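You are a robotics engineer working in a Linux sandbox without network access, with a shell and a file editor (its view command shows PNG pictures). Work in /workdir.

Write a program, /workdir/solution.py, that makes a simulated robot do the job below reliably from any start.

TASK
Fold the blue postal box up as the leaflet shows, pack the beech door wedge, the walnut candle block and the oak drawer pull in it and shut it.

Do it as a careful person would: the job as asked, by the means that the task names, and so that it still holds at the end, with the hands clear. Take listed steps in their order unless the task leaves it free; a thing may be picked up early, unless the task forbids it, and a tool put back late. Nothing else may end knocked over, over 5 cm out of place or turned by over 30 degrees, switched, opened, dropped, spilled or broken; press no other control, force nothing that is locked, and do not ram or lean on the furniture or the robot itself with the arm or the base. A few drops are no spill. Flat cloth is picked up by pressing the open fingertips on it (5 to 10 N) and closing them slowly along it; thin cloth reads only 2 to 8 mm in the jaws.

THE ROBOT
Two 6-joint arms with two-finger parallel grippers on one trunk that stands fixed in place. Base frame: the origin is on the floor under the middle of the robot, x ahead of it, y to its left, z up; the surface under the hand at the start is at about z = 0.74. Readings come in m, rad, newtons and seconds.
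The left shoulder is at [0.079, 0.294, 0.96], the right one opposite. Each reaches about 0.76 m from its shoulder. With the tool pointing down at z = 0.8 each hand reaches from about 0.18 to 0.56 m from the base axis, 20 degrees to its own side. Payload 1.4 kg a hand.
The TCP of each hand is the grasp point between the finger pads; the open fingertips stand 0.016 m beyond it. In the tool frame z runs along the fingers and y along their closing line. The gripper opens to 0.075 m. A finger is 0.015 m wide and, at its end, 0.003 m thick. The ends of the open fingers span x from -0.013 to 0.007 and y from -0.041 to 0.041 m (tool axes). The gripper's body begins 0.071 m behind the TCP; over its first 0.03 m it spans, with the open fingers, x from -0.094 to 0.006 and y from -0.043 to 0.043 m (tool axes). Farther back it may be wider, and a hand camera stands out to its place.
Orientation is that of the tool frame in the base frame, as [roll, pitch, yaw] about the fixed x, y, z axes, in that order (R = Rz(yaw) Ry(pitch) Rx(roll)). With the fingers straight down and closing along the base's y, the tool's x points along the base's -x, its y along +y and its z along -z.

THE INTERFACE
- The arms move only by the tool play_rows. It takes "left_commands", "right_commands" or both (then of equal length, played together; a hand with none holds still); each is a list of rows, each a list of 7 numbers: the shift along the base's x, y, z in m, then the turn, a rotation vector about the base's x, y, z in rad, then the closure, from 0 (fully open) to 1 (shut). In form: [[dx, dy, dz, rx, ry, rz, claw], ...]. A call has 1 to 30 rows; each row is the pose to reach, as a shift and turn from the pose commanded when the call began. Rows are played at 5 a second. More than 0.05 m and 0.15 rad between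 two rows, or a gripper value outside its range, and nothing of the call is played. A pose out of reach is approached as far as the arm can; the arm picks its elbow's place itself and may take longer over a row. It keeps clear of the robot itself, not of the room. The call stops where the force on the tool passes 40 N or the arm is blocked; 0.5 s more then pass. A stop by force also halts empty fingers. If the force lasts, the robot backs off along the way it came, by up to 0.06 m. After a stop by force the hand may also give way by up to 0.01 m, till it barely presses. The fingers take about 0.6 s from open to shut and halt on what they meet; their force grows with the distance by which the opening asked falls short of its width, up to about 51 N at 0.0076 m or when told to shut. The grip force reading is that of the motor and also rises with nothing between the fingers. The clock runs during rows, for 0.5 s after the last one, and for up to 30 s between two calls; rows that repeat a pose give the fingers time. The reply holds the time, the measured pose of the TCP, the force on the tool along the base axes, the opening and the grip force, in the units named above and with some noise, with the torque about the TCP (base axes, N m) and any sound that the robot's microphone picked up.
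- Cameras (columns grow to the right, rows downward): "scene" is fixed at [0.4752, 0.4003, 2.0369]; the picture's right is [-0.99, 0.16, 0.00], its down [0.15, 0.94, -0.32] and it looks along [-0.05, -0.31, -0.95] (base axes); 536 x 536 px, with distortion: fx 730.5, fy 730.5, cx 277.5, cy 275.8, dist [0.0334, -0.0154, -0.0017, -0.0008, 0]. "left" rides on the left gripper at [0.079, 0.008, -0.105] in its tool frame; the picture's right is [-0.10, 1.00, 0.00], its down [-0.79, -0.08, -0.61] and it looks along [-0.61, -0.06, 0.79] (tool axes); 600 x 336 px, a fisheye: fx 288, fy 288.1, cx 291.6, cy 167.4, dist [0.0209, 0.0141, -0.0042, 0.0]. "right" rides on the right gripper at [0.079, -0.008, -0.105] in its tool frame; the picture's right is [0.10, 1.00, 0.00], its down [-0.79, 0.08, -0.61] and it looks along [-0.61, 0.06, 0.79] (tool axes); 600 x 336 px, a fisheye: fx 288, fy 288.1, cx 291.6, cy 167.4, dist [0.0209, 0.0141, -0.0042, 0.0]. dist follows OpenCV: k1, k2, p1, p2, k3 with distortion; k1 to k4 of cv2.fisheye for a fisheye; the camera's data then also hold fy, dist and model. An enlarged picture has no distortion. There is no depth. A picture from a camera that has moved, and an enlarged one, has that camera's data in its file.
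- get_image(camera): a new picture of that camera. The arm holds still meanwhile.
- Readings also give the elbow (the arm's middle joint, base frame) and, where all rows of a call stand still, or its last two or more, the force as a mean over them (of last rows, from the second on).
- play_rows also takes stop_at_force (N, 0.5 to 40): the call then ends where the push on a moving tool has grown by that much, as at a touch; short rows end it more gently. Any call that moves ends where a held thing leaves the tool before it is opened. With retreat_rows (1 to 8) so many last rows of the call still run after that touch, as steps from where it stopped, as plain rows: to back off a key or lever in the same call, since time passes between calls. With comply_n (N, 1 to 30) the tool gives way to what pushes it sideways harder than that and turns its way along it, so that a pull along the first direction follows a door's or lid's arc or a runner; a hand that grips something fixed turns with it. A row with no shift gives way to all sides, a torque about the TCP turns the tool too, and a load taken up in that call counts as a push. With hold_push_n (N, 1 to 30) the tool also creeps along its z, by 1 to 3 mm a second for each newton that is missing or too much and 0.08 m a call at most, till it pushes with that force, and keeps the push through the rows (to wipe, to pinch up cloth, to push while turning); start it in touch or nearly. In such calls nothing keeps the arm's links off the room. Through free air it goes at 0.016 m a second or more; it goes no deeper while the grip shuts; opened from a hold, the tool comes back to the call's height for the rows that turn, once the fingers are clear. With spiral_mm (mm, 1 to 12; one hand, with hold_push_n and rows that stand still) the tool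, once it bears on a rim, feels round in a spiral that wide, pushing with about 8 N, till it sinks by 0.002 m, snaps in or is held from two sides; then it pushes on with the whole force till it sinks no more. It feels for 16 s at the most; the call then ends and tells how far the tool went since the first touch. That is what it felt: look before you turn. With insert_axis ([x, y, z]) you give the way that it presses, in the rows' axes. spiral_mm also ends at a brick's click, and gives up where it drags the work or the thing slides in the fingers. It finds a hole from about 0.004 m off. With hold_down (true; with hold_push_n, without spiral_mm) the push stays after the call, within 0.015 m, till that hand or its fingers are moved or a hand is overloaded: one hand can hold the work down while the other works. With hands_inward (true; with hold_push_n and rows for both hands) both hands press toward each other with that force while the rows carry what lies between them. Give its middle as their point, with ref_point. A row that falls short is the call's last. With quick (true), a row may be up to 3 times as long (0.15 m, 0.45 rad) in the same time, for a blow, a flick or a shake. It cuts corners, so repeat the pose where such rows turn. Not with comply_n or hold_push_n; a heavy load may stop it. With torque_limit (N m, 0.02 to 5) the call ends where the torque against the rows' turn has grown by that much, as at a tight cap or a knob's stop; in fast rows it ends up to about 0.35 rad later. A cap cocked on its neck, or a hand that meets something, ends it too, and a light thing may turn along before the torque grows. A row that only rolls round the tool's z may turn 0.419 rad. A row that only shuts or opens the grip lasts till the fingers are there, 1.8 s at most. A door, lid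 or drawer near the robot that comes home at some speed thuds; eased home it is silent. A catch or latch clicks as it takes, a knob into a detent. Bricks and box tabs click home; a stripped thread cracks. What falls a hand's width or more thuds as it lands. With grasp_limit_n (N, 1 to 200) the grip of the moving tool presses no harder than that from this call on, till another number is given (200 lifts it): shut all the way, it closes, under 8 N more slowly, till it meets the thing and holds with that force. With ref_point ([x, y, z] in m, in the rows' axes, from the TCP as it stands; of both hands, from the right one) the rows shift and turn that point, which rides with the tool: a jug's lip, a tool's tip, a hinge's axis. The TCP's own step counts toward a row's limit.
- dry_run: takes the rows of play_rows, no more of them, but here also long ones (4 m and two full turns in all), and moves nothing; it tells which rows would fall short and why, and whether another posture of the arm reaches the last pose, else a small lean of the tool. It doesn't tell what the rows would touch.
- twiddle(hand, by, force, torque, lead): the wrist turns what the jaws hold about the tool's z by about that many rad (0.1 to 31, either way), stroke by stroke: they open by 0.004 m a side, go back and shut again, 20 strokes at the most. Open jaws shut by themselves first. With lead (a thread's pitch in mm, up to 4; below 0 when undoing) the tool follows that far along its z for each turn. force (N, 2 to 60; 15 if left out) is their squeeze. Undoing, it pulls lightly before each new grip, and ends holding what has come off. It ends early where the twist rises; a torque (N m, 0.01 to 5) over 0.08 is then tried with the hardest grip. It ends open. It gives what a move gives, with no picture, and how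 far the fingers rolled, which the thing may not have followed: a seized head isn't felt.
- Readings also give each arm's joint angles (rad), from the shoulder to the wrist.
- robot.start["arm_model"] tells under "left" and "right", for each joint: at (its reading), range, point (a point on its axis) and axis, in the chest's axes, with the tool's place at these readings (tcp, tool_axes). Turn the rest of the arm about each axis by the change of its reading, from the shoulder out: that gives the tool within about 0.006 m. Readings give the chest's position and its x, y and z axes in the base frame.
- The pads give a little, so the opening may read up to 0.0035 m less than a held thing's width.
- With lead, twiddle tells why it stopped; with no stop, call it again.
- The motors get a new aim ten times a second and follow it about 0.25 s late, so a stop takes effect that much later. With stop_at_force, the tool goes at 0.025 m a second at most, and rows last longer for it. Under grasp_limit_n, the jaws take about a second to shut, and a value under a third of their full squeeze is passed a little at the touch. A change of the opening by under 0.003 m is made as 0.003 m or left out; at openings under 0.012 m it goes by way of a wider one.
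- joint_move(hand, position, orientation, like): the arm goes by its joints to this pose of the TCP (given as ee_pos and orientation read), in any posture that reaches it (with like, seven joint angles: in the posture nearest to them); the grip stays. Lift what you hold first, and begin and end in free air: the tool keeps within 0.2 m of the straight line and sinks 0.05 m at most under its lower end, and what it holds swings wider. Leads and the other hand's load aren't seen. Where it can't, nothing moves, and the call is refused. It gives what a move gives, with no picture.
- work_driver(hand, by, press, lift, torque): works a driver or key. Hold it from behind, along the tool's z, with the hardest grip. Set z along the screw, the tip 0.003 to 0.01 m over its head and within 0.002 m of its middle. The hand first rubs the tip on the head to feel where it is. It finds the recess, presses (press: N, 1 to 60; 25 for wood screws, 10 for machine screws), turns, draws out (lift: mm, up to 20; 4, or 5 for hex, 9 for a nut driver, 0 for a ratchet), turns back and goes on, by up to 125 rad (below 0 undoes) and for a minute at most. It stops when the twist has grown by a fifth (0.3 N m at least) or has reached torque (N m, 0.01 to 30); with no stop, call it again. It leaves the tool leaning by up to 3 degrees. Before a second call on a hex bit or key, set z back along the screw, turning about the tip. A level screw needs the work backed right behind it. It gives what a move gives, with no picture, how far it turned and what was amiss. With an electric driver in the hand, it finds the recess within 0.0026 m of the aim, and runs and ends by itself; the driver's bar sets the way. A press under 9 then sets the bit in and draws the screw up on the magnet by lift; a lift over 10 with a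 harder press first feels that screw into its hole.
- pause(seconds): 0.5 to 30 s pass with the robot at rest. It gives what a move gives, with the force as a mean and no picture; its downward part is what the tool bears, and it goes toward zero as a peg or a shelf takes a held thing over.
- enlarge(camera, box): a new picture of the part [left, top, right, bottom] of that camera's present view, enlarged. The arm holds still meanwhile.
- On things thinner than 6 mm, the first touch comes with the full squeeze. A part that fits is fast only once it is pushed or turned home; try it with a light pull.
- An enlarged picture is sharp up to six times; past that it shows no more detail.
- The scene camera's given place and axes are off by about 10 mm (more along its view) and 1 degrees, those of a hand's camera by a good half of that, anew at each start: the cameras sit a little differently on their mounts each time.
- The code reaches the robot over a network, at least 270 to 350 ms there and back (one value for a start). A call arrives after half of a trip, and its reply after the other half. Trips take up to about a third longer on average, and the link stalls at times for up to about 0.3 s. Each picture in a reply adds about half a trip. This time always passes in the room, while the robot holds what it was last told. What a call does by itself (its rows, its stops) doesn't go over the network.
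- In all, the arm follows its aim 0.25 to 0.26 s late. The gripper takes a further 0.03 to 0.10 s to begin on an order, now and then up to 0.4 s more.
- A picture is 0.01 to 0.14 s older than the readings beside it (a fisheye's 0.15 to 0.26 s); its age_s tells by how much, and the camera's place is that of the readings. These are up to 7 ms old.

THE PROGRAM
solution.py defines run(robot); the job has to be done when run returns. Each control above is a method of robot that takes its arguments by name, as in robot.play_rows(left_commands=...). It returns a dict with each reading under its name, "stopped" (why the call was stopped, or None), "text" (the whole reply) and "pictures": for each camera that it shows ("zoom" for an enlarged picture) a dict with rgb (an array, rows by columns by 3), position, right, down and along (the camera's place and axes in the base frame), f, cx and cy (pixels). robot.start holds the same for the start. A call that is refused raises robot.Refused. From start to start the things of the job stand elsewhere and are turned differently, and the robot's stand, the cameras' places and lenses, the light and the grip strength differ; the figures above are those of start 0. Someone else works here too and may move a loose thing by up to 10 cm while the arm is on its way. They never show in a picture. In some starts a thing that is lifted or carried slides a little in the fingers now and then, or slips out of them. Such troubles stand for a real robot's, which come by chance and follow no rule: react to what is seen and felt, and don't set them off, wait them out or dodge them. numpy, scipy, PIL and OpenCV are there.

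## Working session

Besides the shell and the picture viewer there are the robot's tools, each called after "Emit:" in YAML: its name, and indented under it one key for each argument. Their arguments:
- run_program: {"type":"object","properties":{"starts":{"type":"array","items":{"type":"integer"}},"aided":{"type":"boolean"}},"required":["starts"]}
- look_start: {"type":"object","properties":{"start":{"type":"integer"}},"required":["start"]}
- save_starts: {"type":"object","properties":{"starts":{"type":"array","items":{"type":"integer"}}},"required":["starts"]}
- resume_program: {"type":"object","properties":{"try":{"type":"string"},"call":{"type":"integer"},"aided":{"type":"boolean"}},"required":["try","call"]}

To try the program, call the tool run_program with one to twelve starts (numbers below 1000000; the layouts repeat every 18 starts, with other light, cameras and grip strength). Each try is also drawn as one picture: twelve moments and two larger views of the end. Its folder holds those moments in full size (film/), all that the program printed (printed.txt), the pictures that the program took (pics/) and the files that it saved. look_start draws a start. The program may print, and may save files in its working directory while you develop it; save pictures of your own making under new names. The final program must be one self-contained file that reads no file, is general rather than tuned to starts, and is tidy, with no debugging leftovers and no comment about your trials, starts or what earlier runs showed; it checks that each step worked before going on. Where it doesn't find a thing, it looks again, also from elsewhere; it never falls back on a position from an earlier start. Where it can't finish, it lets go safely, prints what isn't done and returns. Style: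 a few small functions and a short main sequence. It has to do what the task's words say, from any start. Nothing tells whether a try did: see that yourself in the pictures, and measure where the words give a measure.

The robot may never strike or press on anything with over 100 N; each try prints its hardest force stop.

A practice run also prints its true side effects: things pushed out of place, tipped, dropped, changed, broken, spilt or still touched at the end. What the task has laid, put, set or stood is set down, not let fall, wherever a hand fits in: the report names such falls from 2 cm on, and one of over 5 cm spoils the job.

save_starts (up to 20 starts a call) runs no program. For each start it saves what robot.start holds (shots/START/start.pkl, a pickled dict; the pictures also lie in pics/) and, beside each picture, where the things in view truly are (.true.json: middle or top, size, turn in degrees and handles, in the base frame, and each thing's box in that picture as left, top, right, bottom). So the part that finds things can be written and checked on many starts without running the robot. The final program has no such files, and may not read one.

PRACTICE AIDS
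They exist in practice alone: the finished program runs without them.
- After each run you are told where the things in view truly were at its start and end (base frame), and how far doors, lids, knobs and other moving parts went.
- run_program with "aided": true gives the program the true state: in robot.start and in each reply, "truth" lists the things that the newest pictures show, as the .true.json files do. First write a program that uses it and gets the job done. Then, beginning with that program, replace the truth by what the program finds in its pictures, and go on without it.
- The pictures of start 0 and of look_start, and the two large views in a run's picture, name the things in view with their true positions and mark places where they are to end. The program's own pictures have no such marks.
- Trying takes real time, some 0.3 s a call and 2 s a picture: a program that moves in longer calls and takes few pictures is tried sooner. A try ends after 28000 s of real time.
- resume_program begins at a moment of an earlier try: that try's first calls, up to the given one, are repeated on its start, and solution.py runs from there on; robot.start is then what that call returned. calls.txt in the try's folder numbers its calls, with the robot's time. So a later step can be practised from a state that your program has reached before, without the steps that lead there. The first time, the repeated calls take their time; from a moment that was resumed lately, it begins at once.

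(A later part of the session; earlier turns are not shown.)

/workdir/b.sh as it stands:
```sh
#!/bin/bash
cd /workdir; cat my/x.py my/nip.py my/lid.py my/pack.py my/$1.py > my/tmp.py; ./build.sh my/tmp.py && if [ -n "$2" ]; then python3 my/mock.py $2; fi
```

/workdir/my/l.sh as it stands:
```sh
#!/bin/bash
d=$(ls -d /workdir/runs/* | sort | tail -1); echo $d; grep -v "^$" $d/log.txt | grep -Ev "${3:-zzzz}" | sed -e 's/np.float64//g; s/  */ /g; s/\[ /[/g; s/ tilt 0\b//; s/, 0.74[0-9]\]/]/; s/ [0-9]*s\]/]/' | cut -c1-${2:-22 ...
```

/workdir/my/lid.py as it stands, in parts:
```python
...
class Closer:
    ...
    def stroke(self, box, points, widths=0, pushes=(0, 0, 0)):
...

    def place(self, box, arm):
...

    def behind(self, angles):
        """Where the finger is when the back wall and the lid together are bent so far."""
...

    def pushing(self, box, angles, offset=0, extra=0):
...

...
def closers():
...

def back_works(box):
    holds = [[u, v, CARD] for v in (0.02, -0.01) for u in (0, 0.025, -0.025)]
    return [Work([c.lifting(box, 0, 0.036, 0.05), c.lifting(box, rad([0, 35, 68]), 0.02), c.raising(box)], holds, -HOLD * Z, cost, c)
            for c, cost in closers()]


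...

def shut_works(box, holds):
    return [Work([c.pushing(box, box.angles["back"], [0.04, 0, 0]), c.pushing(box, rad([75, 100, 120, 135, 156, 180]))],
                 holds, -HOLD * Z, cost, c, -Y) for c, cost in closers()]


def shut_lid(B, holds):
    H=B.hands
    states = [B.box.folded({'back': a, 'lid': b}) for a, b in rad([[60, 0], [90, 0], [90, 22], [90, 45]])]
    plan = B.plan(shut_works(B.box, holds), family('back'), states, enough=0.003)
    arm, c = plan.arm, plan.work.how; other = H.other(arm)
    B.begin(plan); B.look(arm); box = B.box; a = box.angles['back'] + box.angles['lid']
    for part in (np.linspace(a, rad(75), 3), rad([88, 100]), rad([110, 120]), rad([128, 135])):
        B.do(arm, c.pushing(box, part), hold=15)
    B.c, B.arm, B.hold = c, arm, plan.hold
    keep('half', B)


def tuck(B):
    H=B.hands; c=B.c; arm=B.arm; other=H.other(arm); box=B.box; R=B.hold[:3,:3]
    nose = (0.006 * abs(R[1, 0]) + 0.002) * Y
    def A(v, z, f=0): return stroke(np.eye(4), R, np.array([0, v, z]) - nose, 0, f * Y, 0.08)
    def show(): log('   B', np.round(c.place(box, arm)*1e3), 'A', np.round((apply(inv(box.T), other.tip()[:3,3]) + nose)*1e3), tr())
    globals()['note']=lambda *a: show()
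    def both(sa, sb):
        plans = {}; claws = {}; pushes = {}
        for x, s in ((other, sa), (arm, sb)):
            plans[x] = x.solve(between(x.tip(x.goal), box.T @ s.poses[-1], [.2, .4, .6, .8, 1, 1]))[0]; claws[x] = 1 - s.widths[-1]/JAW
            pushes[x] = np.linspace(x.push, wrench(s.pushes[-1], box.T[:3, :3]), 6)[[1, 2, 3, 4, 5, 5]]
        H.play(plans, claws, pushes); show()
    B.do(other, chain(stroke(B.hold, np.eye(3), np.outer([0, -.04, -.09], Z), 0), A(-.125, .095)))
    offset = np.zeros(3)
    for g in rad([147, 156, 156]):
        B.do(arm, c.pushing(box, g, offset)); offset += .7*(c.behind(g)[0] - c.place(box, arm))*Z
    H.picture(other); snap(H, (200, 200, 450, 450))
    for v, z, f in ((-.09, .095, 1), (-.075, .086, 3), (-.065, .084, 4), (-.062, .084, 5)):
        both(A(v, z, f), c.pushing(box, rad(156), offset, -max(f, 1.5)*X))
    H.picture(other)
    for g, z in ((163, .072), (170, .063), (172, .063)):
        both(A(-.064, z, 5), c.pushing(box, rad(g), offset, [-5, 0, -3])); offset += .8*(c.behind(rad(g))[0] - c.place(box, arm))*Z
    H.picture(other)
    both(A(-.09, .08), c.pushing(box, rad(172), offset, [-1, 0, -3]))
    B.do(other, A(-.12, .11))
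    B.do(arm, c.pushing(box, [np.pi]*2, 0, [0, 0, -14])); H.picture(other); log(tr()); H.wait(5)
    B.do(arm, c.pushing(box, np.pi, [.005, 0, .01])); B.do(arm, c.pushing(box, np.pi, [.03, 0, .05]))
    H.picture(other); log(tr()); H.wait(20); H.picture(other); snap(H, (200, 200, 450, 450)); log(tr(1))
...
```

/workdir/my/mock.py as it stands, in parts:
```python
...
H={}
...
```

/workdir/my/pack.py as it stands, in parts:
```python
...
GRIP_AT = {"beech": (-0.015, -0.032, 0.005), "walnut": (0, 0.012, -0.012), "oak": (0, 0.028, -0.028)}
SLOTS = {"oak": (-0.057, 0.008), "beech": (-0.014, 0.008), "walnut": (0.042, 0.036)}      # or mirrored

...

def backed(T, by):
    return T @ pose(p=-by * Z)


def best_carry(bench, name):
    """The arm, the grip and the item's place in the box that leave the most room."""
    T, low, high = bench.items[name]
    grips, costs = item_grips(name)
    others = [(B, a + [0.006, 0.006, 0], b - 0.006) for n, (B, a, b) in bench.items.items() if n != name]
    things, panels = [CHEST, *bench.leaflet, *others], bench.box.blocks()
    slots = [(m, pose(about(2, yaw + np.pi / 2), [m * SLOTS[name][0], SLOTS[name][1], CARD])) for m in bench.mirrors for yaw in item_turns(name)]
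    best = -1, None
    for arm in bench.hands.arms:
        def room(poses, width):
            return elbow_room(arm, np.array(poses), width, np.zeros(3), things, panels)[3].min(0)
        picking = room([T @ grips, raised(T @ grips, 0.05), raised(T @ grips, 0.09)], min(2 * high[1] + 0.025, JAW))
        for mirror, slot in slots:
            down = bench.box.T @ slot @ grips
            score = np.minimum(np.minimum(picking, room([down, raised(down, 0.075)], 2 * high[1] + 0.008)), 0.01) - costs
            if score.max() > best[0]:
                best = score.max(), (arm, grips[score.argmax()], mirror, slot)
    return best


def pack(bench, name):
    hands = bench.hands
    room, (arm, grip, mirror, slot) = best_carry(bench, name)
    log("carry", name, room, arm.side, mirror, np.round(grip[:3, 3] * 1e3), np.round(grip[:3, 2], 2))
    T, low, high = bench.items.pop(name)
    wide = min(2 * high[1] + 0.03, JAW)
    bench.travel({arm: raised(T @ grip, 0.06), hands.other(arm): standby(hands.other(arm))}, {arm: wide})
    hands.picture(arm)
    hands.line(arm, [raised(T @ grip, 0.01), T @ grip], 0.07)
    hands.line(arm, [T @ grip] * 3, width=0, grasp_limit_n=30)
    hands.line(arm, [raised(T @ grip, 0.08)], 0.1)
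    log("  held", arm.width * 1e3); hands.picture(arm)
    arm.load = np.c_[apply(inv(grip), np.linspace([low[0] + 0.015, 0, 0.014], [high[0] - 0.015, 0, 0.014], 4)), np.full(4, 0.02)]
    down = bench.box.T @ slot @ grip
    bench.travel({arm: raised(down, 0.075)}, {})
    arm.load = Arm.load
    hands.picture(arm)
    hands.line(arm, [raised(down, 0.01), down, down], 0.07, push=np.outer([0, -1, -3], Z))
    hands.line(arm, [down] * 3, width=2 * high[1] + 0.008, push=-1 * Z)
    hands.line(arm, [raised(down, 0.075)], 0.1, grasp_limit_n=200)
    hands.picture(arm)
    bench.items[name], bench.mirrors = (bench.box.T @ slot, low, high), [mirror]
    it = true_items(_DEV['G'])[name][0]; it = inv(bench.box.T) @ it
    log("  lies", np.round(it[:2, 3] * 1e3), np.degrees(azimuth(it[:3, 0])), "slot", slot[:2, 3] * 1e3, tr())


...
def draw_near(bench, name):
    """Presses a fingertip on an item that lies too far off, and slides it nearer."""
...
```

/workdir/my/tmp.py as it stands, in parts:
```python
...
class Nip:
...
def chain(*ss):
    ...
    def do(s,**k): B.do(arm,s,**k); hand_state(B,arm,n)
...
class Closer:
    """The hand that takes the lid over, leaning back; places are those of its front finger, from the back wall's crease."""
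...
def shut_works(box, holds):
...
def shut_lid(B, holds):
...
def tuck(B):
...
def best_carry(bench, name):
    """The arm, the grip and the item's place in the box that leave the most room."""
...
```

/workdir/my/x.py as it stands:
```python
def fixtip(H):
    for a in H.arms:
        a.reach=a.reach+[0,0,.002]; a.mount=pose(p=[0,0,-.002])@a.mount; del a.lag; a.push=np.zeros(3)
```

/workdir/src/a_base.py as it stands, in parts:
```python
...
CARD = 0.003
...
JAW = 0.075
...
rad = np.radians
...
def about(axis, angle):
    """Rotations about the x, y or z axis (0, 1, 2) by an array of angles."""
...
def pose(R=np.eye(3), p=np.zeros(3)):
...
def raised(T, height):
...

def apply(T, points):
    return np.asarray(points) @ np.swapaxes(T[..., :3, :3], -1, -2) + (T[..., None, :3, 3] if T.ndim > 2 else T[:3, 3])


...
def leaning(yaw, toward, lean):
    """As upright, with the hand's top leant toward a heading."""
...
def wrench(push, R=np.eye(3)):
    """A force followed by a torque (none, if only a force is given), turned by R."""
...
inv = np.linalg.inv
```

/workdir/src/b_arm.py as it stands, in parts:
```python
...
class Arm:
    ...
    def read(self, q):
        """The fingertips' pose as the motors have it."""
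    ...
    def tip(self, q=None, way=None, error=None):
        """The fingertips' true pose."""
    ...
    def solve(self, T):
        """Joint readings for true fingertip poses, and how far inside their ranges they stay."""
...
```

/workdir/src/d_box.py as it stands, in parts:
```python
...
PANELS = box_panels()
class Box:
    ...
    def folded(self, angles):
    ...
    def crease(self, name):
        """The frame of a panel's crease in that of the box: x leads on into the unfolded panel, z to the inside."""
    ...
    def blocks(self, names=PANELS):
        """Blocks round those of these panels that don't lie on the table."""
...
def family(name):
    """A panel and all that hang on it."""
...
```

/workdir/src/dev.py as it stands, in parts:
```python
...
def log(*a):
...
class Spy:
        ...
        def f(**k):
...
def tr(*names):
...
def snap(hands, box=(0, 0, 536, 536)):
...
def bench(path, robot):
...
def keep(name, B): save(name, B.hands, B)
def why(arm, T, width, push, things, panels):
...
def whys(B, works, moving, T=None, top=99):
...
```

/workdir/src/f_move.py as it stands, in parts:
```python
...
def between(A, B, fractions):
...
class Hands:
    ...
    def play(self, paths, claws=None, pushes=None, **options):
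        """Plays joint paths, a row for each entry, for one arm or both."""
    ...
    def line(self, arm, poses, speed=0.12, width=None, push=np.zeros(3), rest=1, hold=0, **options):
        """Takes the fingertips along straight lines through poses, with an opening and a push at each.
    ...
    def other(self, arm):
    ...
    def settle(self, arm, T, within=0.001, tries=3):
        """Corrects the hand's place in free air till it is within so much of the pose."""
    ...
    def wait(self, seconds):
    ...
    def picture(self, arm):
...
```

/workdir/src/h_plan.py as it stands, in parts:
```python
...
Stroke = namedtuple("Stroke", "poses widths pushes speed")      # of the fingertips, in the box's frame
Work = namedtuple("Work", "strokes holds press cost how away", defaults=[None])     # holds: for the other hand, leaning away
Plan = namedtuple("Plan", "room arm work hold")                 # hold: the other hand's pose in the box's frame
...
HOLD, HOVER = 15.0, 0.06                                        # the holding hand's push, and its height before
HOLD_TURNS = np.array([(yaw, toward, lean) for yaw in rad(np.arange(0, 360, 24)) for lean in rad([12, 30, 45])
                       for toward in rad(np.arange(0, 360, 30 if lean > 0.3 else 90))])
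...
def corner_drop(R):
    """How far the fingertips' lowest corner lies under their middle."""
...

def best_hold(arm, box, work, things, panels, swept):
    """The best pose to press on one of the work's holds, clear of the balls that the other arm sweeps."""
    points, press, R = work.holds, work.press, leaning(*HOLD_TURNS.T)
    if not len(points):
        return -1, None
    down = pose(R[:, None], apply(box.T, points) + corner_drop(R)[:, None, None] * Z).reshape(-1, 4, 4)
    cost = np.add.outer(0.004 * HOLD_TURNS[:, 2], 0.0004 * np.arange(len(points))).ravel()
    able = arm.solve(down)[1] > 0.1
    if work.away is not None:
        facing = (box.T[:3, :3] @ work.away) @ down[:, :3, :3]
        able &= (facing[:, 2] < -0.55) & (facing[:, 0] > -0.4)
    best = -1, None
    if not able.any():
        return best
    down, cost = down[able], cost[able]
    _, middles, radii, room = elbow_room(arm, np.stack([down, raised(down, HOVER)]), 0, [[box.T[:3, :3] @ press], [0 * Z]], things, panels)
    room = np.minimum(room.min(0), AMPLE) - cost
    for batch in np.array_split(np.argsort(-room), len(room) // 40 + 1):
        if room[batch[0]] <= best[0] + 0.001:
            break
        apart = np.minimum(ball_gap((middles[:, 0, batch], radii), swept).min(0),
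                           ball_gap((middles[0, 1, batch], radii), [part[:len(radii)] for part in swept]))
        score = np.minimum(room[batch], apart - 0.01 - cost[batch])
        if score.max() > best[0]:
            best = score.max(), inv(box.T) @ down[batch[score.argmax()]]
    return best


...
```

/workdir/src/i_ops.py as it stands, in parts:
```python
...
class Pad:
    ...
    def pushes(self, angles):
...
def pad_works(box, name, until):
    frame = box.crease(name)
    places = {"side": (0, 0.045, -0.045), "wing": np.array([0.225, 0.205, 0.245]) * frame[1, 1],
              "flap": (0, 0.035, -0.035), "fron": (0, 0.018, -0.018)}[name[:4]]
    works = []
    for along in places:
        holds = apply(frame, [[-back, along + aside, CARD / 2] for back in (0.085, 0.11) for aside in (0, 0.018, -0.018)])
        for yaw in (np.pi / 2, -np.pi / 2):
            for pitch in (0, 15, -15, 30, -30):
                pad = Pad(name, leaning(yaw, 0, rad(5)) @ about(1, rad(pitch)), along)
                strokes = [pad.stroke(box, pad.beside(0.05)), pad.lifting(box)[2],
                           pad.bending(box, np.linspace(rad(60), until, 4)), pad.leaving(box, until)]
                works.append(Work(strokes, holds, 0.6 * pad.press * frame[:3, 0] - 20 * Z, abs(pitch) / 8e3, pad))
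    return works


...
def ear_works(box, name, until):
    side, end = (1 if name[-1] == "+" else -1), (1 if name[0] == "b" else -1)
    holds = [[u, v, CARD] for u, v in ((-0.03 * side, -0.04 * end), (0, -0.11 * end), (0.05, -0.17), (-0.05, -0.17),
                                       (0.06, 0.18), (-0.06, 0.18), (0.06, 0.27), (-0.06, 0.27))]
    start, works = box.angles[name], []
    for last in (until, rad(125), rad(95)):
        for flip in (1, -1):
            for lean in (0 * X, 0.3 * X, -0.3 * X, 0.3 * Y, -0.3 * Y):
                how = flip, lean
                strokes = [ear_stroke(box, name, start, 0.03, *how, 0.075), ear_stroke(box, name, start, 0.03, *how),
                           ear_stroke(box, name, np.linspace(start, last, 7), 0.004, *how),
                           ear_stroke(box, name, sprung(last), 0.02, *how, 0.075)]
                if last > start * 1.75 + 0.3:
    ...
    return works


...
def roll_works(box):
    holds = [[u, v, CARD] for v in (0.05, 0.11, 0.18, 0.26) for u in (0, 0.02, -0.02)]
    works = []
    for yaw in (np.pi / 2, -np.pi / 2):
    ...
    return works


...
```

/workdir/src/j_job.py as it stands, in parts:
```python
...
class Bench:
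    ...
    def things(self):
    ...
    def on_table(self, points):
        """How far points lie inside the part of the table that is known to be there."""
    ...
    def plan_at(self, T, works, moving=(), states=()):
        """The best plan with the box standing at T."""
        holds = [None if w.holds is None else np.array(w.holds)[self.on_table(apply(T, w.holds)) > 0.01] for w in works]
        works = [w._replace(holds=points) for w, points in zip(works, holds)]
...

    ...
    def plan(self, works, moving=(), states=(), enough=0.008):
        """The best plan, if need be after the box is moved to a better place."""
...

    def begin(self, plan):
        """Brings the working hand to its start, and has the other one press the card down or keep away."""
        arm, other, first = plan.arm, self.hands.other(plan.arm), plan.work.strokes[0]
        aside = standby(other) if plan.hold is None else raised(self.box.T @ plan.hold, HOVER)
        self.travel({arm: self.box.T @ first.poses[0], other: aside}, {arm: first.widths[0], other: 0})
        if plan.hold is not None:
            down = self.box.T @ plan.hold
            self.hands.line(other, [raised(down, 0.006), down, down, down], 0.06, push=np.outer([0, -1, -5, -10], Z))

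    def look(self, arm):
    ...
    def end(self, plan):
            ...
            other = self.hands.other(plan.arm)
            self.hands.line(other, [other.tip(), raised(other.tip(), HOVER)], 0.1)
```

```bash
cd /workdir && my/l.sh 60 200 "route"
```

```text
/workdir/runs/048_start6
[336] front=90? rim=81? inner=98 flap=52 side+=89 wing+=102 backE+=85 frontE+=90 side-=89 wing-=102 backE-=93 frontE-=90? box=(383, 60, 168.0, 0)
[336] search -0.008 374 0.001 1.7s
[336] plan ['floor'] 0.020 left 0.0s p[86. -0. 76.] cam -90 lean 0 to -180
[342] slid to [0.4 0.09] 179.783
[342] plan ['back'] 0.001 right 23.8s p[18. 319. 58.] cam -8 lean 34 to 63 HOLD p[25. -10. 3.] cam -11 lean 12 to -89
[345] at [5 296 16] off [1 1 0] w36 side+=90 box=(408, 89, 179.0, 0)
[346] at [5 294 17] off [0 -1 0] w2 flap=59
[347] at [4 156 208] off [-1 1 0] w2 back=60 lid=11 flap=29 backE+=88
[348] 
[349] at [5 260 125] off [0 2 -1] w2 back=30 lid=2 flap=47 box=(408, 88, 179.0, 0)
[350] at [2 331 147] off [2 1 -1] w21 back=21
[352] at [-4 82 54] off [-4 -2 6] w0 back=91 lid=1 wing+=101 backE+=94 backE-=94 box=(408, 89, 179.0, 0)
[353] 
[354] at [-1 282 172] off [-1 1 -1] w0 back=38 lid=0 flap=52 backE+=92
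[355] CHECKPOINT back call 355
[355] front=90 rim=81 inner=98 back=38 flap=52 side+=90 wing+=101? backE+=92 frontE+=90 side-=89 wing-=102? backE-=94 frontE-=90? box=(408, 89, 179.0, 0)
[355] carry oak 0.004 left 1 [2. -0. 5.] [0.17 -0. -0.98]
[360] held 21.300
[367] lies [-53. 5.] 90.020 slot [-57. 8.] 
[367] draw beech [-0.06 0.104 0. ] 0.037 left [0.29 -0.5 -0.82] [-0.78 -0.62 0.1 ]
[373] moved [-8.943 15.034 0. ] {'name': 'beech door wedge', 'centre': [0.599, 0.058, 0.754], 'size': [0.1, 0.032, 0.028], 'yaw': 101.0, 'tilt': 0, 'foot_top_z': [0.74, 0.768]}
[373] carry beech -0.001 left 1 [-21. -2. 10.] [-0.5 -0.15 -0.85]
[378] held 31.500
[385] lies [-11. 7.] -87.980 slot [-14. 8.] 
[385] CHECKPOINT beech call 385
[385] draw walnut [-0.1 0.173 0. ] 0.020 left [0.6 -0.6 -0.53] [-0.74 -0.67 -0.07]
[391] moved [-100.35 170.384 0. ] {'name': 'walnut candle block', 'centre': [0.574, 0.125, 0.754], 'size': [0.054, 0.054, 0.028], 'yaw': 155.0, 'tilt': 0, 'foot_top_z': [0.74, 0.768]}
[391] carry walnut 0.002 left 1 [-2. -2. 9.] [-0.17 -0.17 -0.97]
[396] held 53.600
[403] lies [48. 34.] -92.980 slot [42. 36.] box=(408, 88, 179.0, 0)
[403] CHECKPOINT walnut call 403
```

```bash
cd /workdir
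cat > my/e23.py <<'E'
def main(robot):
    B=bench('/workdir/runs/048_start6/ck_walnut.pkl',robot); log(tr(1)); H=B.hands
    B.items={}
    shut_lid(B,[[u,v,CARD] for v in (-.012,-.003) for u in (.04,.03,.05)]); tuck(B); keep('shut',B)
E
./b.sh e23 60 | grep -v "route" | cut -c1-160 | head -12
```

```text
Traceback (most recent call last):
  File "solution.py", line 1255, in run
    main(robot)
    ~~~~^^^^^^^
  File "solution.py", line 1599, in main
    shut_lid(B,[[u,v,CARD] for v in (-.012,-.003) for u in (.04,.03,.05)]); tuck(B); keep('shut',B)
    ~~~~~~~~^^^^^^^^^^^^^^^^^^^^^^^^^^^^^^^^^^^^^^^^^^^^^^^^^^^^^^^^^^^^^^
  File "solution.py", line 1446, in shut_lid
    plan = B.plan(shut_works(B.box, holds), family('back'), states, enough=0.003)
  File "solution.py", line 1175, in plan
    raise Failed("the hands have no room")
<run_path>.Failed: the hands have no room
```

```bash
cd /workdir && python3 my/off.py <<'E'
B=ck(48,'walnut'); B.items={}; holds=[[u,v,CARD] for v in (-.012,-.003) for u in (.04,.03,.05)]
W=shut_works(B.box,holds); print(whys(B,W,family('back'),None,5))
states = [B.box.folded({'back': a, 'lid': b}) for a, b in rad([[60, 0], [90, 0], [90, 22], [90, 45]])]
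box=B.box; arm=B.hands.left
for nst in (4,3,2):
  panels=box.blocks([n for n in PANELS if n not in family('back')])+[b for s in states[:nst] for b in s.blocks(family('back'))]
  for v in (-.012,.005):
    res=[]
    for t in HOLD_TURNS:
        R=leaning(*t); f=(box.T[:3,:3]@-Y)@R
        if f[2]<-.55 and f[0]>-.4:
            d=pose(R,apply(box.T,[.04,v,CARD])+corner_drop(R)*Z)
            res.append((why(arm,np.stack([d,raised(d,HOVER)]),0,np.array([-15*Z,0*Z]),B.things(),panels),np.degrees(t).round().tolist()))
    print(nst,v,len(res),sorted(res,key=lambda o:-float(o[0].split()[1].split('@')[0]))[:5])
E
```

```text
[('things 27@0', 'r', 17), ('things 17@0', 'r', 22), ('joint 14@0 j0', 'r', 21), ('things 5@0', 'r', 15), ('joint 1@0 j0', 'r', 23)]
4 -0.012 30 [('card -8@1', [192.0, 90.0, 45.0]), ('card -13@1', [48.0, 60.0, 45.0]), ('card -13@1', [72.0, 90.0, 45.0]), ('card -13@1', [96.0, 90.0, 45.0]), ('card -13@1', [120.0, 90.0, 45.0])]
4 0.005 30 [('card -13@1', [120.0, 90.0, 45.0]), ('card -13@1', [144.0, 90.0, 45.0]), ('card -13@0', [192.0, 60.0, 45.0]), ('card -13@0', [192.0, 90.0, 45.0]), ('card -15@1', [168.0, 60.0, 45.0])]
3 -0.012 30 [('card 0@1', [120.0, 90.0, 45.0]), ('joint -1@0 j0', [96.0, 90.0, 45.0]), ('joint -3@1 j6', [48.0, 60.0, 45.0]), ('card -4@1', [72.0, 60.0, 45.0]), ('card -4@0', [144.0, 90.0, 45.0])]
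3 0.005 30 [('card 1@1', [120.0, 60.0, 45.0]), ('card -5@1', [120.0, 90.0, 45.0]), ('card -5@0', [144.0, 60.0, 45.0]), ('card -8@1', [48.0, 60.0, 45.0]), ('card -8@1', [72.0, 90.0, 45.0])]
2 -0.012 30 [('card 11@0', [72.0, 60.0, 45.0]), ('card 3@0', [96.0, 60.0, 45.0]), ('card 1@0', [120.0, 90.0, 45.0]), ('joint -1@0 j0', [96.0, 90.0, 45.0]), ('joint -3@1 j6', [48.0, 60.0, 45.0])]
2 0.005 30 [('card 20@0', [72.0, 60.0, 45.0]), ('card 16@0', [96.0, 60.0, 45.0]), ('card 4@0', [120.0, 60.0, 45.0]), ('joint 3@1 j6', [48.0, 60.0, 45.0]), ('card 2@0', [120.0, 90.0, 45.0])]
```

```bash
cd /workdir && python3 - <<'E'
s=open('my/lid.py').read()
s=s.replace("rad([[60, 0], [90, 0], [90, 22], [90, 45]])]\n    plan = B.plan(shut","rad([[60, 0], [90, 0], [90, 10]])]\n    plan = B.plan(shut")
s=s.replace("rad([88, 100]), rad([110, 120]), rad([128, 135])):","rad([88, 100])):")
s=s.replace("""np.outer([0, -.04, -.09], Z), 0), A(-.125, .095)))
""","""np.outer([0, -.04, -.09], Z), 0), A(-.125, .095)))
    for part in (rad([110, 120]), rad([128, 135])): B.do(arm, c.pushing(box, part)); H.picture(other); log(tr())
""")
open('my/lid.py','w').write(s)
E
./b.sh e23 60 | grep -v "route" | cut -c1-160 | head -12
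```

```text
[403 1000s] front=90? rim=81? inner=98? back=38? flap=52? side+=90? wing+=101? backE+=92? frontE+=90? side-=89? wing-=102? backE-=94? frontE-=90? box=(408, 88, 
[403 1000s] plan ['back'] 0.004 right 0.1s p[-30. 289. 110.] cam -8 lean 34 to 63 HOLD p[ 50. -12.   7.] cam -102 lean 45 to -119
[406 12s]   at [-30 127 190] off [ 0 -7  5] w0 
[407 14s]   at [-29  56 190] off [ 1 -6  2] w0 
[407 14s] CHECKPOINT half call 407
[408 17s]    B [-26.   0. 187.] A [  -0. -125.   95.] 
[409 19s]    B [-53.   0. 143.] A [  -0. -125.   95.] 
[410 19s] 
[411 21s]    B [-57.   0. 109.] A [  -0. -125.   95.] 
[412 21s] 
[413 23s]    B [-57.   0.  88.] A [  -0. -125.   95.] 
[414 24s]    B [-54.   0.  77.] A [  -0. -125.   95.] 
```

Emit:
resume_program:
  try: "048_start6"
  call: 403
  aided: true

```text
start 6: the program ran to its end; ended at 1084 s after 34 calls; force stops 0; side effects: post box lid is still touched; picture: runs/049_start6/film.png
truly, at the start (base frame, m): blue postal box middle [0.357, -0.019, 0.741], turned 153.0 degrees; beech door wedge middle [0.608, 0.043, 0.754], turned 100.0 degrees; blue postal box inside top [0.356, -0.02, 0.743], turned 153.0 degrees; walnut candle block middle [0.675, -0.045, 0.754], turned 155.0 degrees; oak drawer pull middle [0.562, 0.226, 0.754], turned 47.0 degrees; blue postal box right front ear middle [0.305, 0.128, 0.741], turned to -0.0 degrees (shut 90.0, open 0.0); blue postal box front wall middle [0.405, 0.077, 0.741], turned to -0.0 degrees (shut 90.0, open 0.0); blue postal box wall top middle [0.418, 0.103, 0.741], turned to -0.0 degrees (shut 90.0, open 0.0); blue postal box right side middle [0.256, 0.032, 0.741], turned to 0.0 degrees (shut 90.0, open 0.0); blue postal box inner wall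 middle [0.431, 0.128, 0.741], turned to -0.0 degrees (shut 90.0, open 0.0); blue postal box back wall middle [0.308, -0.115, 0.741], turned to -0.0 degrees (shut 90.0, open 0.0); blue postal box lid middle [0.262, -0.206, 0.741], turned to 0.0 degrees (shut 90.0, open 0.0); blue postal box left back ear middle [0.409, -0.165, 0.741], turned to 0.0 degrees (shut 90.0, open 0.0); blue postal box left lid wing middle [0.352, -0.254, 0.741], turned to 0.0 degrees (shut 90.0, open 0.0); blue postal box right back ear middle [0.209, -0.064, 0.741], turned to 0.0 degrees (shut 90.0, open 0.0); blue postal box right lid wing middle [0.17, -0.163, 0.741], turned to 0.0 degrees (shut 90.0, open 0.0)
truly, at the end (base frame, m): blue postal box middle [0.389, 0.183, 0.741], turned -167.0 degrees; beech door wedge middle [0.401, 0.177, 0.757], turned 105.0 degrees; blue postal box inside top [0.39, 0.182, 0.743], turned -167.0 degrees; walnut candle block middle [0.35, 0.138, 0.757], turned 100.0 degrees; oak drawer pull middle [0.442, 0.19, 0.757], turned -77.0 degrees; blue postal box lid middle [0.421, 0.047, 0.855], turned to 2.5 degrees (shut 90.0, open 0.0); blue postal box wall top middle [0.371, 0.26, 0.793], turned to 81.0 degrees (shut 90.0, open 0.0); blue postal box left front ear middle [0.428, 0.273, 0.768], turned to 89.6 degrees (shut 90.0, open 0.0); blue postal box right lid wing middle [0.341, 0.045, 0.867], turned to 101.3 degrees (shut 90.0, open 0.0); blue postal box inner wall middle [0.372, 0.256, 0.768], turned to 98.1 degrees (shut 90.0, open 0.0); blue postal box left side middle [0.474, 0.203, 0.767], turned to 88.8 degrees (shut 90.0, open 0.0); blue postal box front wall middle [0.371, 0.263, 0.767], turned to 89.5 degrees (shut 90.0, open 0.0);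 blue postal box lid flap middle [0.426, 0.023, 0.943], turned to 51.3 degrees (shut 90.0, open 0.0); blue postal box left lid wing middle [0.493, 0.08, 0.867], turned to 102.3 degrees (shut 90.0, open 0.0); blue postal box back wall middle [0.41, 0.092, 0.764], turned to 61.4 degrees (shut 90.0, open 0.0); blue postal box right front ear middle [0.316, 0.247, 0.767], turned to 89.6 degrees (shut 90.0, open 0.0)
truly, parts that move: blue postal box right front ear turns from 90 (shut) to 0 (open) degrees: -0 at the start, -0 to 89.6 on the way, 89.6 at the end; blue postal box front wall turns from 90 (shut) to 0 (open) degrees: -0 at the start, -0 to 89.5 on the way, 89.5 at the end; blue postal box wall top turns from 90 (shut) to 0 (open) degrees: -0 at the start, -0 to 81.1 on the way, 81 at the end; blue postal box right side turns from 90 (shut) to 0 (open) degrees: 0 at the start, 0 to 89.9 on the way, 89.7 at the end; blue postal box inner wall turns from 90 (shut) to 0 (open) degrees: -0 at the start, -0 to 98.1 on the way, 98.1 at the end; blue postal box back wall turns from 90 (shut) to 0 (open) degrees: -0 at the start, -0.4 to 90.6 on the way, 61.4 at the end; blue postal box lid turns from 90 (shut) to 0 (open) degrees: 0 at the start, -0.3 to 11.1 on the way, 2.5 at the end; blue postal box left back ear turns from 90 (shut) to 0 (open) degrees: 0 at the start, 0 to 94.3 on the way, 94.2 at the end
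```

```bash
cd /workdir && my/l.sh 60 200 "route"; python3 my/z.py - left : 400
```

```text
/workdir/runs/049_start6
[403] front=90 rim=81 inner=98 back=38 flap=52? side+=90 wing+=101 backE+=92 frontE+=90? side-=89 wing-=102? backE-=94 frontE-=90 box=(408, 88, 179.0, 0)
[403] plan ['back'] 0.004 right 0.1s p[-30. 289. 110.] cam -8 lean 34 to 63 HOLD p[50. -12. 7.] cam -102 lean 45 to -119
[406] at [-31 129 187] off [-1 -5 3] w0 back=73 lid=4
[407] at [-32 58 190] off [-2 -4 2] w0 back=90 lid=11
[407] CHECKPOINT half call 407
[408] B [-24. 0. 187.] A [-1. -126. 95.] lid=10 box=(408, 89, 179.0, 0)
[409] B [-49. 0. 143.] A [-1. -126. 94.] lid=7 box=(405, 126, -175.0, 0)
[410] 
[411] B [-55. 0. 109.] A [-1. -126. 95.] back=89 lid=6 box=(402, 141, -172.0, 0)
[412] 
[413] B [-55. 0. 89.] A [-1. -126. 94.] lid=5
[414] B [-52. 0. 75.] A [-1. -126. 94.] back=75 lid=3 box=(395, 161, -170.0, 0)
[415] B [-52. 0. 76.] A [-1. -126. 94.] 
[418] B [-55. 0. 83.] A [-1. -86. 97.] back=76 lid=4
[419] B [-58. 0. 85.] A [-2. -63. 90.] box=(395, 162, -169.0, 0)
[420] B [-62. 0. 90.] A [-2. -48. 90.] lid=3 box=(395, 167, -168.0, 0)
[421] B [-65. 0. 95.] A [-1. -41. 89.] back=75 box=(393, 171, -167.0, 0)
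[423] B [-67. 0. 74.] A [-1. -42. 77.] back=72 lid=4 box=(389, 183, -167.0, 0)
[424] B [-66. 0. 66.] A [-3. -42. 71.] back=71
[425] B [-67. 0. 63.] A [-3. -43. 71.] back=70
[427] B [-56. 0. 52.] A [0. -91. 78.] back=67 lid=3
[428] B [-54. 0. 51.] A [-0. -121. 108.] 
[429] B [-44. 0. 28.] A [-1. -121. 109.] back=63 lid=2
[430] 
[432] B [-42. 0. 50.] A [-2. -122. 111.] back=62
[433] B [-24. 0. 94.] A [-2. -122. 111.] lid=3 flap=51
[434] 
[437] front=90 rim=81 inner=98 back=61 lid=2 flap=51 side+=90? wing+=101 backE+=92 frontE+=90? side-=89 wing-=102 backE-=94? frontE-=90 box=(389, 183, -167.0, 0)
[437] CHECKPOINT shut call 437
```

```bash
cd /workdir
python3 - <<'E'
s=open('src/h_plan.py').read()
s=s.replace('''Work = namedtuple("Work", "strokes holds press cost how away", defaults=[None])     # holds: for the other hand, leaning away''',
'''Work = namedtuple("Work", "strokes holds press cost how")       # the other hand may press at one of the holds''')
a=s.index('def best_hold'); b=s.index("    best = -1, None\n    if not able.any()")
s=s[:a]+'''def presses(points):
    """All the poses in which shut fingers may press on some points."""
    R = leaning(*HOLD_TURNS.T)
    return pose(R, np.array(points)[:, None] + corner_drop(R)[:, None] * Z).reshape(-1, 4, 4)


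def best_hold(arm, box, work, things, panels, swept):
    """The best of a work's holds, clear of the balls that the other arm sweeps."""
    down, press = box.T @ work.holds, work.press
    cost = 0.006 * (1 + down[:, 2, 2]) + np.linspace(0, 0.002, len(down))
    able = arm.solve(down)[1] > 0.1
'''+s[b:]
s=s.replace("np.stack([down, raised(down, HOVER)]), 0, [[box.T[:3, :3] @ press], [0 * Z]], things, panels)","np.stack([down, down @ pose(p=-HOVER * Z)]), 0, [[box.T[:3, :3] @ press], [0 * Z]], things, panels)")
open('src/h_plan.py','w').write(s)
s=open('src/j_job.py').read()
s=s.replace("np.array(w.holds)[self.on_table(apply(T, w.holds)) > 0.01]","w.holds[self.on_table(apply(T, w.holds[:, :3, 3])) > 0.01]")
s=s.replace('''    def begin(self, plan):''','''    def begin(self, plan, gap=0):''')
s=s.replace("raised(self.box.T @ plan.hold, HOVER)\n","backed(self.box.T @ plan.hold, HOVER)\n").replace("other: 0})","other: gap})")
s=s.replace("self.hands.line(other, [raised(down, 0.006), down, down, down], 0.06,","self.hands.line(other, [raised(backed(down, 0.004), 0.005), down, down, down], 0.06,")
s=s.replace("[other.tip(), raised(other.tip(), HOVER)]","[other.tip(), raised(other.tip(), 0.005), backed(other.tip(), HOVER)]")
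open('src/j_job.py','w').write(s)
s=open('src/a_base.py').read()
s=s.replace('''def apply(T''','''def backed(T, by):
    return T @ pose(p=-by * Z)


def apply(T''')
open('src/a_base.py','w').write(s)
s=open('src/h_plan.py').read().replace("down @ pose(p=-HOVER * Z)","backed(down, HOVER)"); open('src/h_plan.py','w').write(s)
s=open('my/pack.py').read().replace('''def backed(T, by):
    return T @ pose(p=-by * Z)


''',''); open('my/pack.py','w').write(s)
s=open('src/i_ops.py').read()
s=s.replace("holds = apply(frame, [[-back, along + aside, CARD / 2] for back in (0.085, 0.11) for aside in (0, 0.018, -0.018)])","holds = presses(apply(frame, [[-back, along + aside, CARD / 2] for back in (0.085, 0.11) for aside in (0, 0.018, -0.018)]))")
s=s.replace("""    holds = [[u, v, CARD] for u, v in ((-0.03 * side, -0.04 * end), (0, -0.11 * end), (0.05, -0.17), (-0.05, -0.17),
                                       (0.06, 0.18), (-0.06, 0.18), (0.06, 0.27), (-0.06, 0.27))]""","""    holds = presses([[u, v, CARD] for u, v in ((-0.03 * side, -0.04 * end), (0, -0.11 * end), (0.05, -0.17), (-0.05, -0.17),
                                               (0.06, 0.18), (-0.06, 0.18), (0.06, 0.27), (-0.06, 0.27))])""")
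s=s.replace("holds = [[u, v, CARD] for v in (0.05, 0.11, 0.18, 0.26) for u in (0, 0.02, -0.02)]","holds = presses([[u, v, CARD] for v in (0.05, 0.11, 0.18, 0.26) for u in (0, 0.02, -0.02)])")
open('src/i_ops.py','w').write(s)
s=open('my/lid.py').read()
s=s.replace("holds = [[u, v, CARD] for v in (0.02, -0.01) for u in (0, 0.025, -0.025)]","holds = presses([[u, v, CARD] for v in (0.02, -0.01) for u in (0, 0.025, -0.025)])")
s=s[:s.index('def shut_works')]+'''def tucking(box, R, along, points, push=0):
    """The upper finger of the hand that leans out over the front wall, in the frame of that wall's crease."""
    return stroke(box.crease("front"), R, np.array(points) + along * Y + corner_drop(R) * Z, 0.01, -push * X, 0.08, -X)


def shut_works(box):
    turns = [leaning(yaw, 0, rad(lean)) @ about(1, rad(pitch)) for lean in (40, 32) for pitch in (0, 15, -15, 30, -30) for yaw in (np.pi / 2, -np.pi / 2)]
    holds = np.array([tucking(box, R, along, [-0.006, 0, 0.0535]).poses[0] for along in (0, 0.025, -0.025) for R in turns])
    return [Work([c.pushing(box, box.angles["back"], [0.04, 0, 0]), c.pushing(box, rad([75, 100, 120, 135, 156, 180]))],
                 holds, -HOLD * Z, cost, c) for c, cost in closers()]


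def shut_lid(B):
    H=B.hands
    states = [B.box.folded({'back': a, 'lid': b}) for a, b in rad([[60, 0], [90, 0], [90, 22], [90, 45]])]
    plan = B.plan(shut_works(B.box), family('back'), states, enough=0.003)
    arm, c = plan.arm, plan.work.how; other = H.other(arm)
    B.begin(plan, 0.01); B.look(arm); box = B.box; a = box.angles['back'] + box.angles['lid']
    log('anchor', apply(inv(box.T @ box.crease('front')), other.tip()[:3, 3]) * 1e3)
    for part in (np.linspace(a, rad(75), 3), rad([88, 100]), rad([110, 120]), rad([128, 135]), rad([144])):
        B.do(arm, c.pushing(box, part), hold=15)
    H.picture(other); B.look(other); log(tr())
    B.c, B.arm, B.hold = c, arm, plan.hold
    keep('half', B)


def tuck(B):
    H=B.hands; c=B.c; arm=B.arm; other=H.other(arm); box=B.box; hold = inv(box.crease('front')) @ B.hold
    def A(x, z, f=0): return tucking(box, hold[:3, :3], hold[1, 3], [x, 0, z], f)
    def show():
        T = inv(box.T @ box.crease('front')) @ other.tip()
        log('   B', np.round(c.place(box, arm)*1e3), 'A', np.round((T[:3, 3] - T[:3, 1]*np.sign(T[0, 1])*other.width/2)*1e3), tr())
    globals()['note']=lambda *a: show()
    def both(sa, sb):
        plans = {}; claws = {}; pushes = {}
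        for x, s in ((other, sa), (arm, sb)):
            plans[x] = x.solve(between(x.tip(x.goal), box.T @ s.poses[-1], [.2, .4, .6, .8, 1, 1]))[0]; claws[x] = 1 - s.widths[-1]/JAW
            pushes[x] = np.linspace(x.push, wrench(s.pushes[-1], box.T[:3, :3]), 6)[[1, 2, 3, 4, 5, 5]]
        H.play(plans, claws, pushes); show()
    B.do(other, chain(A(-.006, .0535), A(-.003, .06), A(.03, .075), A(.045, .095)))
    offset = np.zeros(3)
    for g in rad([156, 156]):
        B.do(arm, c.pushing(box, g, offset)); offset += .7*(c.behind(g)[0] - c.place(box, arm))*Z
    H.picture(other); snap(H, (200, 200, 450, 450))
    for x, z, f in ((.01, .093, 1), (-.005, .085, 3), (-.013, .083, 3.5), (-.015, .083, 4)):
        both(A(x, z, f), c.pushing(box, rad(156), offset, -max(f, 1.5)*X))
    H.picture(other)
    for g, z in ((163, .071), (170, .062), (172, .062)):
        both(A(-.013, z, 4), c.pushing(box, rad(g), offset, [-4, 0, -3])); offset += .8*(c.behind(rad(g))[0] - c.place(box, arm))*Z
    H.picture(other)
    both(A(.01, .08), c.pushing(box, rad(172), offset, [-1, 0, -3]))
    B.do(other, A(.04, .11))
    B.do(arm, c.pushing(box, [np.pi]*2, 0, [0, 0, -14])); H.picture(other); log(tr()); H.wait(5)
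    B.do(arm, c.pushing(box, np.pi, [.005, 0, .01])); B.do(arm, c.pushing(box, np.pi, [.03, 0, .06]))
    H.picture(other); log(tr()); H.wait(20); H.picture(other); snap(H, (200, 200, 450, 450)); log(tr(1))
note0=note
'''
open('my/lid.py','w').write(s)
E
cat > my/e23.py <<'E'
def main(robot):
    B=bench('/workdir/runs/048_start6/ck_walnut.pkl',robot); log(tr(1)); H=B.hands
    B.items={}
    shut_lid(B); tuck(B); keep('shut',B)
E
./b.sh e23 60 | grep -v "route" | cut -c1-160 | head -12
```

```text
[403 1000s] front=90? rim=81? inner=98? back=38? flap=52? side+=90? wing+=101? backE+=92? frontE+=90? side-=89? wing-=102? backE-=94? frontE-=90? box=(408, 88, 
[403 1000s] plan ['back'] 0.018 right 0.0s p[ 30. 289. 109.] cam 0 lean 31 to 90 HOLD p[ -0. -80.  52.] cam -0 lean 32 to -90
[405 6s] anchor [15.63   9.661 22.646]
[406 10s]   at [ 30 128 187] off [ 0 -6  4] w0 
[407 12s]   at [ 30  56 188] off [ 0 -6  2] w0 
[408 14s]   at [ 30  47 134] off [ 0 -4  0] w42 
[409 16s]   at [31 56 92] off [ 1 -2 -2] w73 
[410 18s]   at [31 55 77] off [ 1  0 -3] w73 
[411 18s] 
[411 18s] CHECKPOINT half call 411
[412 20s]    B [-58.  -0.  94.] A [45.  0. 95.] 
[413 21s]    B [-54.  -0.  75.] A [45.  0. 95.] 
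```

Emit:
resume_program:
  try: "048_start6"
  call: 403
  aided: true

```text
start 6: the program ran to its end; ended at 1080 s after 33 calls; force stops 0; side effects: post box lid is still touched; picture: runs/050_start6/film.png
truly, at the start (base frame, m): blue postal box middle [0.357, -0.019, 0.741], turned 153.0 degrees; beech door wedge middle [0.608, 0.043, 0.754], turned 100.0 degrees; blue postal box inside top [0.356, -0.02, 0.743], turned 153.0 degrees; walnut candle block middle [0.675, -0.045, 0.754], turned 155.0 degrees; oak drawer pull middle [0.562, 0.226, 0.754], turned 47.0 degrees; blue postal box right front ear middle [0.305, 0.128, 0.741], turned to -0.0 degrees (shut 90.0, open 0.0); blue postal box front wall middle [0.405, 0.077, 0.741], turned to -0.0 degrees (shut 90.0, open 0.0); blue postal box wall top middle [0.418, 0.103, 0.741], turned to -0.0 degrees (shut 90.0, open 0.0); blue postal box right side middle [0.256, 0.032, 0.741], turned to 0.0 degrees (shut 90.0, open 0.0); blue postal box inner wall middle [0.431, 0.128, 0.741], turned to -0.0 degrees (shut 90.0, open 0.0); blue postal box back wall middle [0.308, -0.115, 0.741], turned to -0.0 degrees (shut 90.0, open 0.0); blue postal box lid middle [0.262, -0.206, 0.741], turned to 0.0 degrees (shut 90.0, open 0.0); blue postal box left back ear middle [0.409, -0.165, 0.741], turned to 0.0 degrees (shut 90.0, open 0.0); blue postal box left lid wing middle [0.352, -0.254, 0.741], turned to 0.0 degrees (shut 90.0, open 0.0); blue postal box right back ear middle [0.209, -0.064, 0.741], turned to 0.0 degrees (shut 90.0, open 0.0); blue postal box right lid wing middle [0.17, -0.163, 0.741], turned to 0.0 degrees (shut 90.0, open 0.0)
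truly, at the end (base frame, m): blue postal box middle [0.409, 0.093, 0.741], turned 179.0 degrees; beech door wedge middle [0.419, 0.086, 0.757], turned 91.0 degrees; blue postal box inside top [0.409, 0.092, 0.743], turned 179.0 degrees; walnut candle block middle [0.361, 0.06, 0.757], turned 85.0 degrees; oak drawer pull middle [0.462, 0.087, 0.757], turned -91.0 degrees; blue postal box lid middle [0.407, 0.034, 0.852], turned to 56.6 degrees (shut 90.0, open 0.0); blue postal box right lid wing middle [0.329, 0.054, 0.844], turned to 98.9 degrees (shut 90.0, open 0.0); blue postal box back wall middle [0.407, 0.002, 0.765], turned to 66.9 degrees (shut 90.0, open 0.0); blue postal box right back ear middle [0.349, 0.016, 0.767], turned to 89.6 degrees (shut 90.0, open 0.0); blue postal box wall top middle [0.411, 0.172, 0.793], turned to 80.8 degrees (shut 90.0, open 0.0); blue postal box front wall middle [0.411, 0.175, 0.767], turned to 89.5 degrees (shut 90.0, open 0.0); blue postal box inner wall middle [0.411, 0.168, 0.768], turned to 98.3 degrees (shut 90.0, open 0.0); blue postal box left back ear middle [0.465, 0.013, 0.768], turned to 88.4 degrees (shut 90.0, open 0.0); blue postal box left lid wing middle [0.486, 0.05, 0.844], turned to 102.2 degrees (shut 90.0, open 0.0); blue postal box left front ear middle [0.469, 0.17, 0.768], turned to 89.6 degrees (shut 90.0, open 0.0); blue postal box lid flap middle [0.409, 0.097, 0.918], turned to 51.6 degrees (shut 90.0, open 0.0)
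truly, parts that move: blue postal box right front ear turns from 90 (shut) to 0 (open) degrees: -0 at the start, -0 to 89.6 on the way, 89.6 at the end; blue postal box front wall turns from 90 (shut) to 0 (open) degrees: -0 at the start, -0 to 90.5 on the way, 89.5 at the end; blue postal box wall top turns from 90 (shut) to 0 (open) degrees: -0 at the start, -0 to 81.1 on the way, 80.8 at the end; blue postal box right side turns from 90 (shut) to 0 (open) degrees: 0 at the start, 0 to 89.8 on the way, 89.7 at the end; blue postal box inner wall turns from 90 (shut) to 0 (open) degrees: -0 at the start, -0 to 98.3 on the way, 98.3 at the end; blue postal box back wall turns from 90 (shut) to 0 (open) degrees: -0 at the start, -0 to 90.6 on the way, 66.9 at the end; blue postal box lid turns from 90 (shut) to 0 (open) degrees: 0 at the start, -0.2 to 86.8 on the way, 56.6 at the end; blue postal box left back ear turns from 90 (shut) to 0 (open) degrees: 0 at the start, 0 to 94.3 on the way, 88.4 at the end
```

```bash
cd /workdir && my/l.sh 60 200 "route"; python3 my/z.py - left : 400
```

```text
/workdir/runs/050_start6
[403] front=90 rim=81 inner=98 back=38 flap=52? side+=90 wing+=101 backE+=92 frontE+=90? side-=89 wing-=102 backE-=94 frontE-=90? box=(408, 88, 179.0, 0)
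[403] plan ['back'] 0.018 right 0.0s p[30. 289. 109.] cam 0 lean 31 to 90 HOLD p[-0. -80. 52.] cam -0 lean 32 to -90
[405] anchor [-0.203 4.305 47.795]
[406] at [29 130 185] off [-1 -4 2] w0 lid=4
[407] at [30 60 186] off [0 -2 0] w0 back=90 lid=10
[408] at [30 50 136] off [0 -1 1] w41 back=91 lid=28
[409] at [30 54 97] off [0 -3 3] w73 lid=43
[410] at [30 51 85] off [0 -4 5] w73 lid=51
[411] 
[411] CHECKPOINT half call 411
[412] B [-62. -0. 102.] A [44. -0. 95.] 
[413] B [-60. -0. 84.] A [45. -0. 96.] back=90 lid=62
[414] B [-61. -0. 83.] A [45. -0. 96.] lid=64
[417] B [-61. -0. 81.] A [8. 0. 95.] lid=66 flap=55
[418] B [-62. -0. 80.] A [-7. 0. 88.] flap=82
[419] B [-63. -0. 80.] A [-14. 1. 85.] lid=67 flap=95
[420] B [-62. -0. 81.] A [-17. 1. 85.] back=89 flap=101
[422] B [-61. -0. 74.] A [-17. 1. 74.] lid=72 flap=103
[423] B [-62. -0. 73.] A [-19. 1. 69.] back=90 lid=71 flap=110
[424] B [-63. -0. 72.] A [-19. 0. 69.] lid=70 flap=112 wing+=102
[426] B [-66. -0. 71.] A [6. 0. 81.] back=91 flap=67 backE+=93 box=(409, 93, 179.0, 0)
[427] B [-66. -0. 70.] A [37. -1. 112.] flap=65
[428] B [-62. -0. 52.] A [37. -0. 112.] back=90 lid=87 flap=35 wing+=99 backE+=92 box=(409, 94, 179.0, 0)
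[429] 
[431] B [-55. -0. 65.] A [37. -2. 113.] back=87 lid=82 flap=51 backE+=90 backE-=89 box=(409, 93, 179.0, 0)
[432] B [-26. -0. 108.] A [38. -2. 114.] back=68 lid=56 flap=52 backE-=88
[433] 
[436] front=90 rim=81 inner=98 back=67 lid=57 flap=52 side+=90? wing+=99 backE+=90 frontE+=90? side-=89? wing-=102 backE-=88 frontE-=90 box=(409, 93, 179.0, 0)
[436] CHECKPOINT shut call 436
```

```bash
cd /workdir && python3 - <<'E'
s=open('my/pack.py').read()
s=s.replace('''SLOTS = {"oak": (-0.057, 0.008), "beech": (-0.014, 0.008), "walnut": (0.042, 0.036)}''','''SLOTS = {"oak": (-0.051, -0.005), "beech": (0.044, -0.005), "walnut": (-0.006, 0.035)}''')
s=s.replace('''    hands.line(arm, [raised(down, 0.01), down, down], 0.07, push=np.outer([0, -1, -3], Z))
''','''    hands.line(arm, [raised(down, 0.034)], 0.08)
    log("  off", apply(inv(bench.box.T), arm.tip()[:3, 3]) * 1e3 - (slot @ grip)[:3, 3] * 1e3)
    hands.settle(arm, raised(down, 0.034), 0.0015, 2)
    hands.line(arm, [raised(down, 0.008), down, down], 0.06, push=np.outer([0, -1, -2.5], Z))
    log("  off", apply(inv(bench.box.T), arm.tip()[:3, 3]) * 1e3 - (slot @ grip)[:3, 3] * 1e3)
''')
open('my/pack.py','w').write(s)
E
cat > my/e24.py <<'E'
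def main(robot):
    B=bench('/workdir/runs/048_start6/ck_back.pkl',robot); log(tr(1)); H=B.hands
    B.mirrors=[1,-1]
    pack(B,'oak'); pack(B,'beech'); draw_near(B,'walnut'); pack(B,'walnut'); keep('packed',B)
    B.items={}
    shut_lid(B); tuck(B); keep('shut',B)
E
./b.sh e24 90 | grep "carry\|plan\|Trace" | cut -c1-160 | head -12
```

```text
[355 897s] carry oak 0.009 left 1 [ 2. -0.  5.] [ 0.17 -0.   -0.98]
[368 23s] carry beech -0.009 left 1 [-1.  0.  7.] [-0.5   0.   -0.87]
[387 58s] carry walnut 0.008 left 1 [-6.  0.  7.] [-0.5   0.   -0.87]
[400 78s] plan ['back'] 0.018 right 0.0s p[ 30. 289. 109.] cam 0 lean 31 to 90 HOLD p[ -0. -80.  52.] cam -0 lean 32 to -90
```

```bash
cd /workdir && python3 my/off.py <<'E'
B=ck(48,'back'); B.mirrors=[1,-1]
it=dict(B.items)
for n in it:
  for m in (1,-1):
    B.mirrors=[m]; r=best_carry(B,n); print(n,m,round(r[0],4),r[1][0].side,r[1][1][:3,3],r[1][1][:3,2])
E
```

```text
beech 1 -0.0087 left [-0.001  0.     0.007] [-0.5    0.    -0.866]
beech -1 0.0018 left [-0.023 -0.002  0.011] [-0.643 -0.133 -0.754]
walnut 1 -0.0123 left [0.003 0.001 0.012] [-0.766  0.112 -0.633]
walnut -1 -0.0123 left [0.003 0.001 0.012] [-0.766  0.112 -0.633]
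oak 1 0.0093 left [ 0.002 -0.     0.005] [ 0.174 -0.    -0.985]
oak -1 0.0081 left [ 0.002 -0.     0.005] [ 0.174 -0.    -0.985]
```

```bash
cd /workdir && sed -i 's/B.mirrors=\[1,-1\]/B.mirrors=[-1]/' my/e24.py && ./b.sh e24 90 | grep "carry\|plan\|Trace" | cut -c1-160 | head -12
```

```text
[355 897s] carry oak 0.008 left -1 [ 2. -0.  5.] [ 0.17 -0.   -0.98]
[368 22s] carry beech 0.002 left -1 [-23.  -2.  11.] [-0.64 -0.13 -0.75]
[387 56s] carry walnut 0.008 left -1 [-4.  0.  6.] [-0.34  0.   -0.94]
[400 76s] plan ['back'] 0.018 right 0.0s p[ 30. 289. 109.] cam 0 lean 31 to 90 HOLD p[ -0. -80.  52.] cam -0 lean 32 to -90
```

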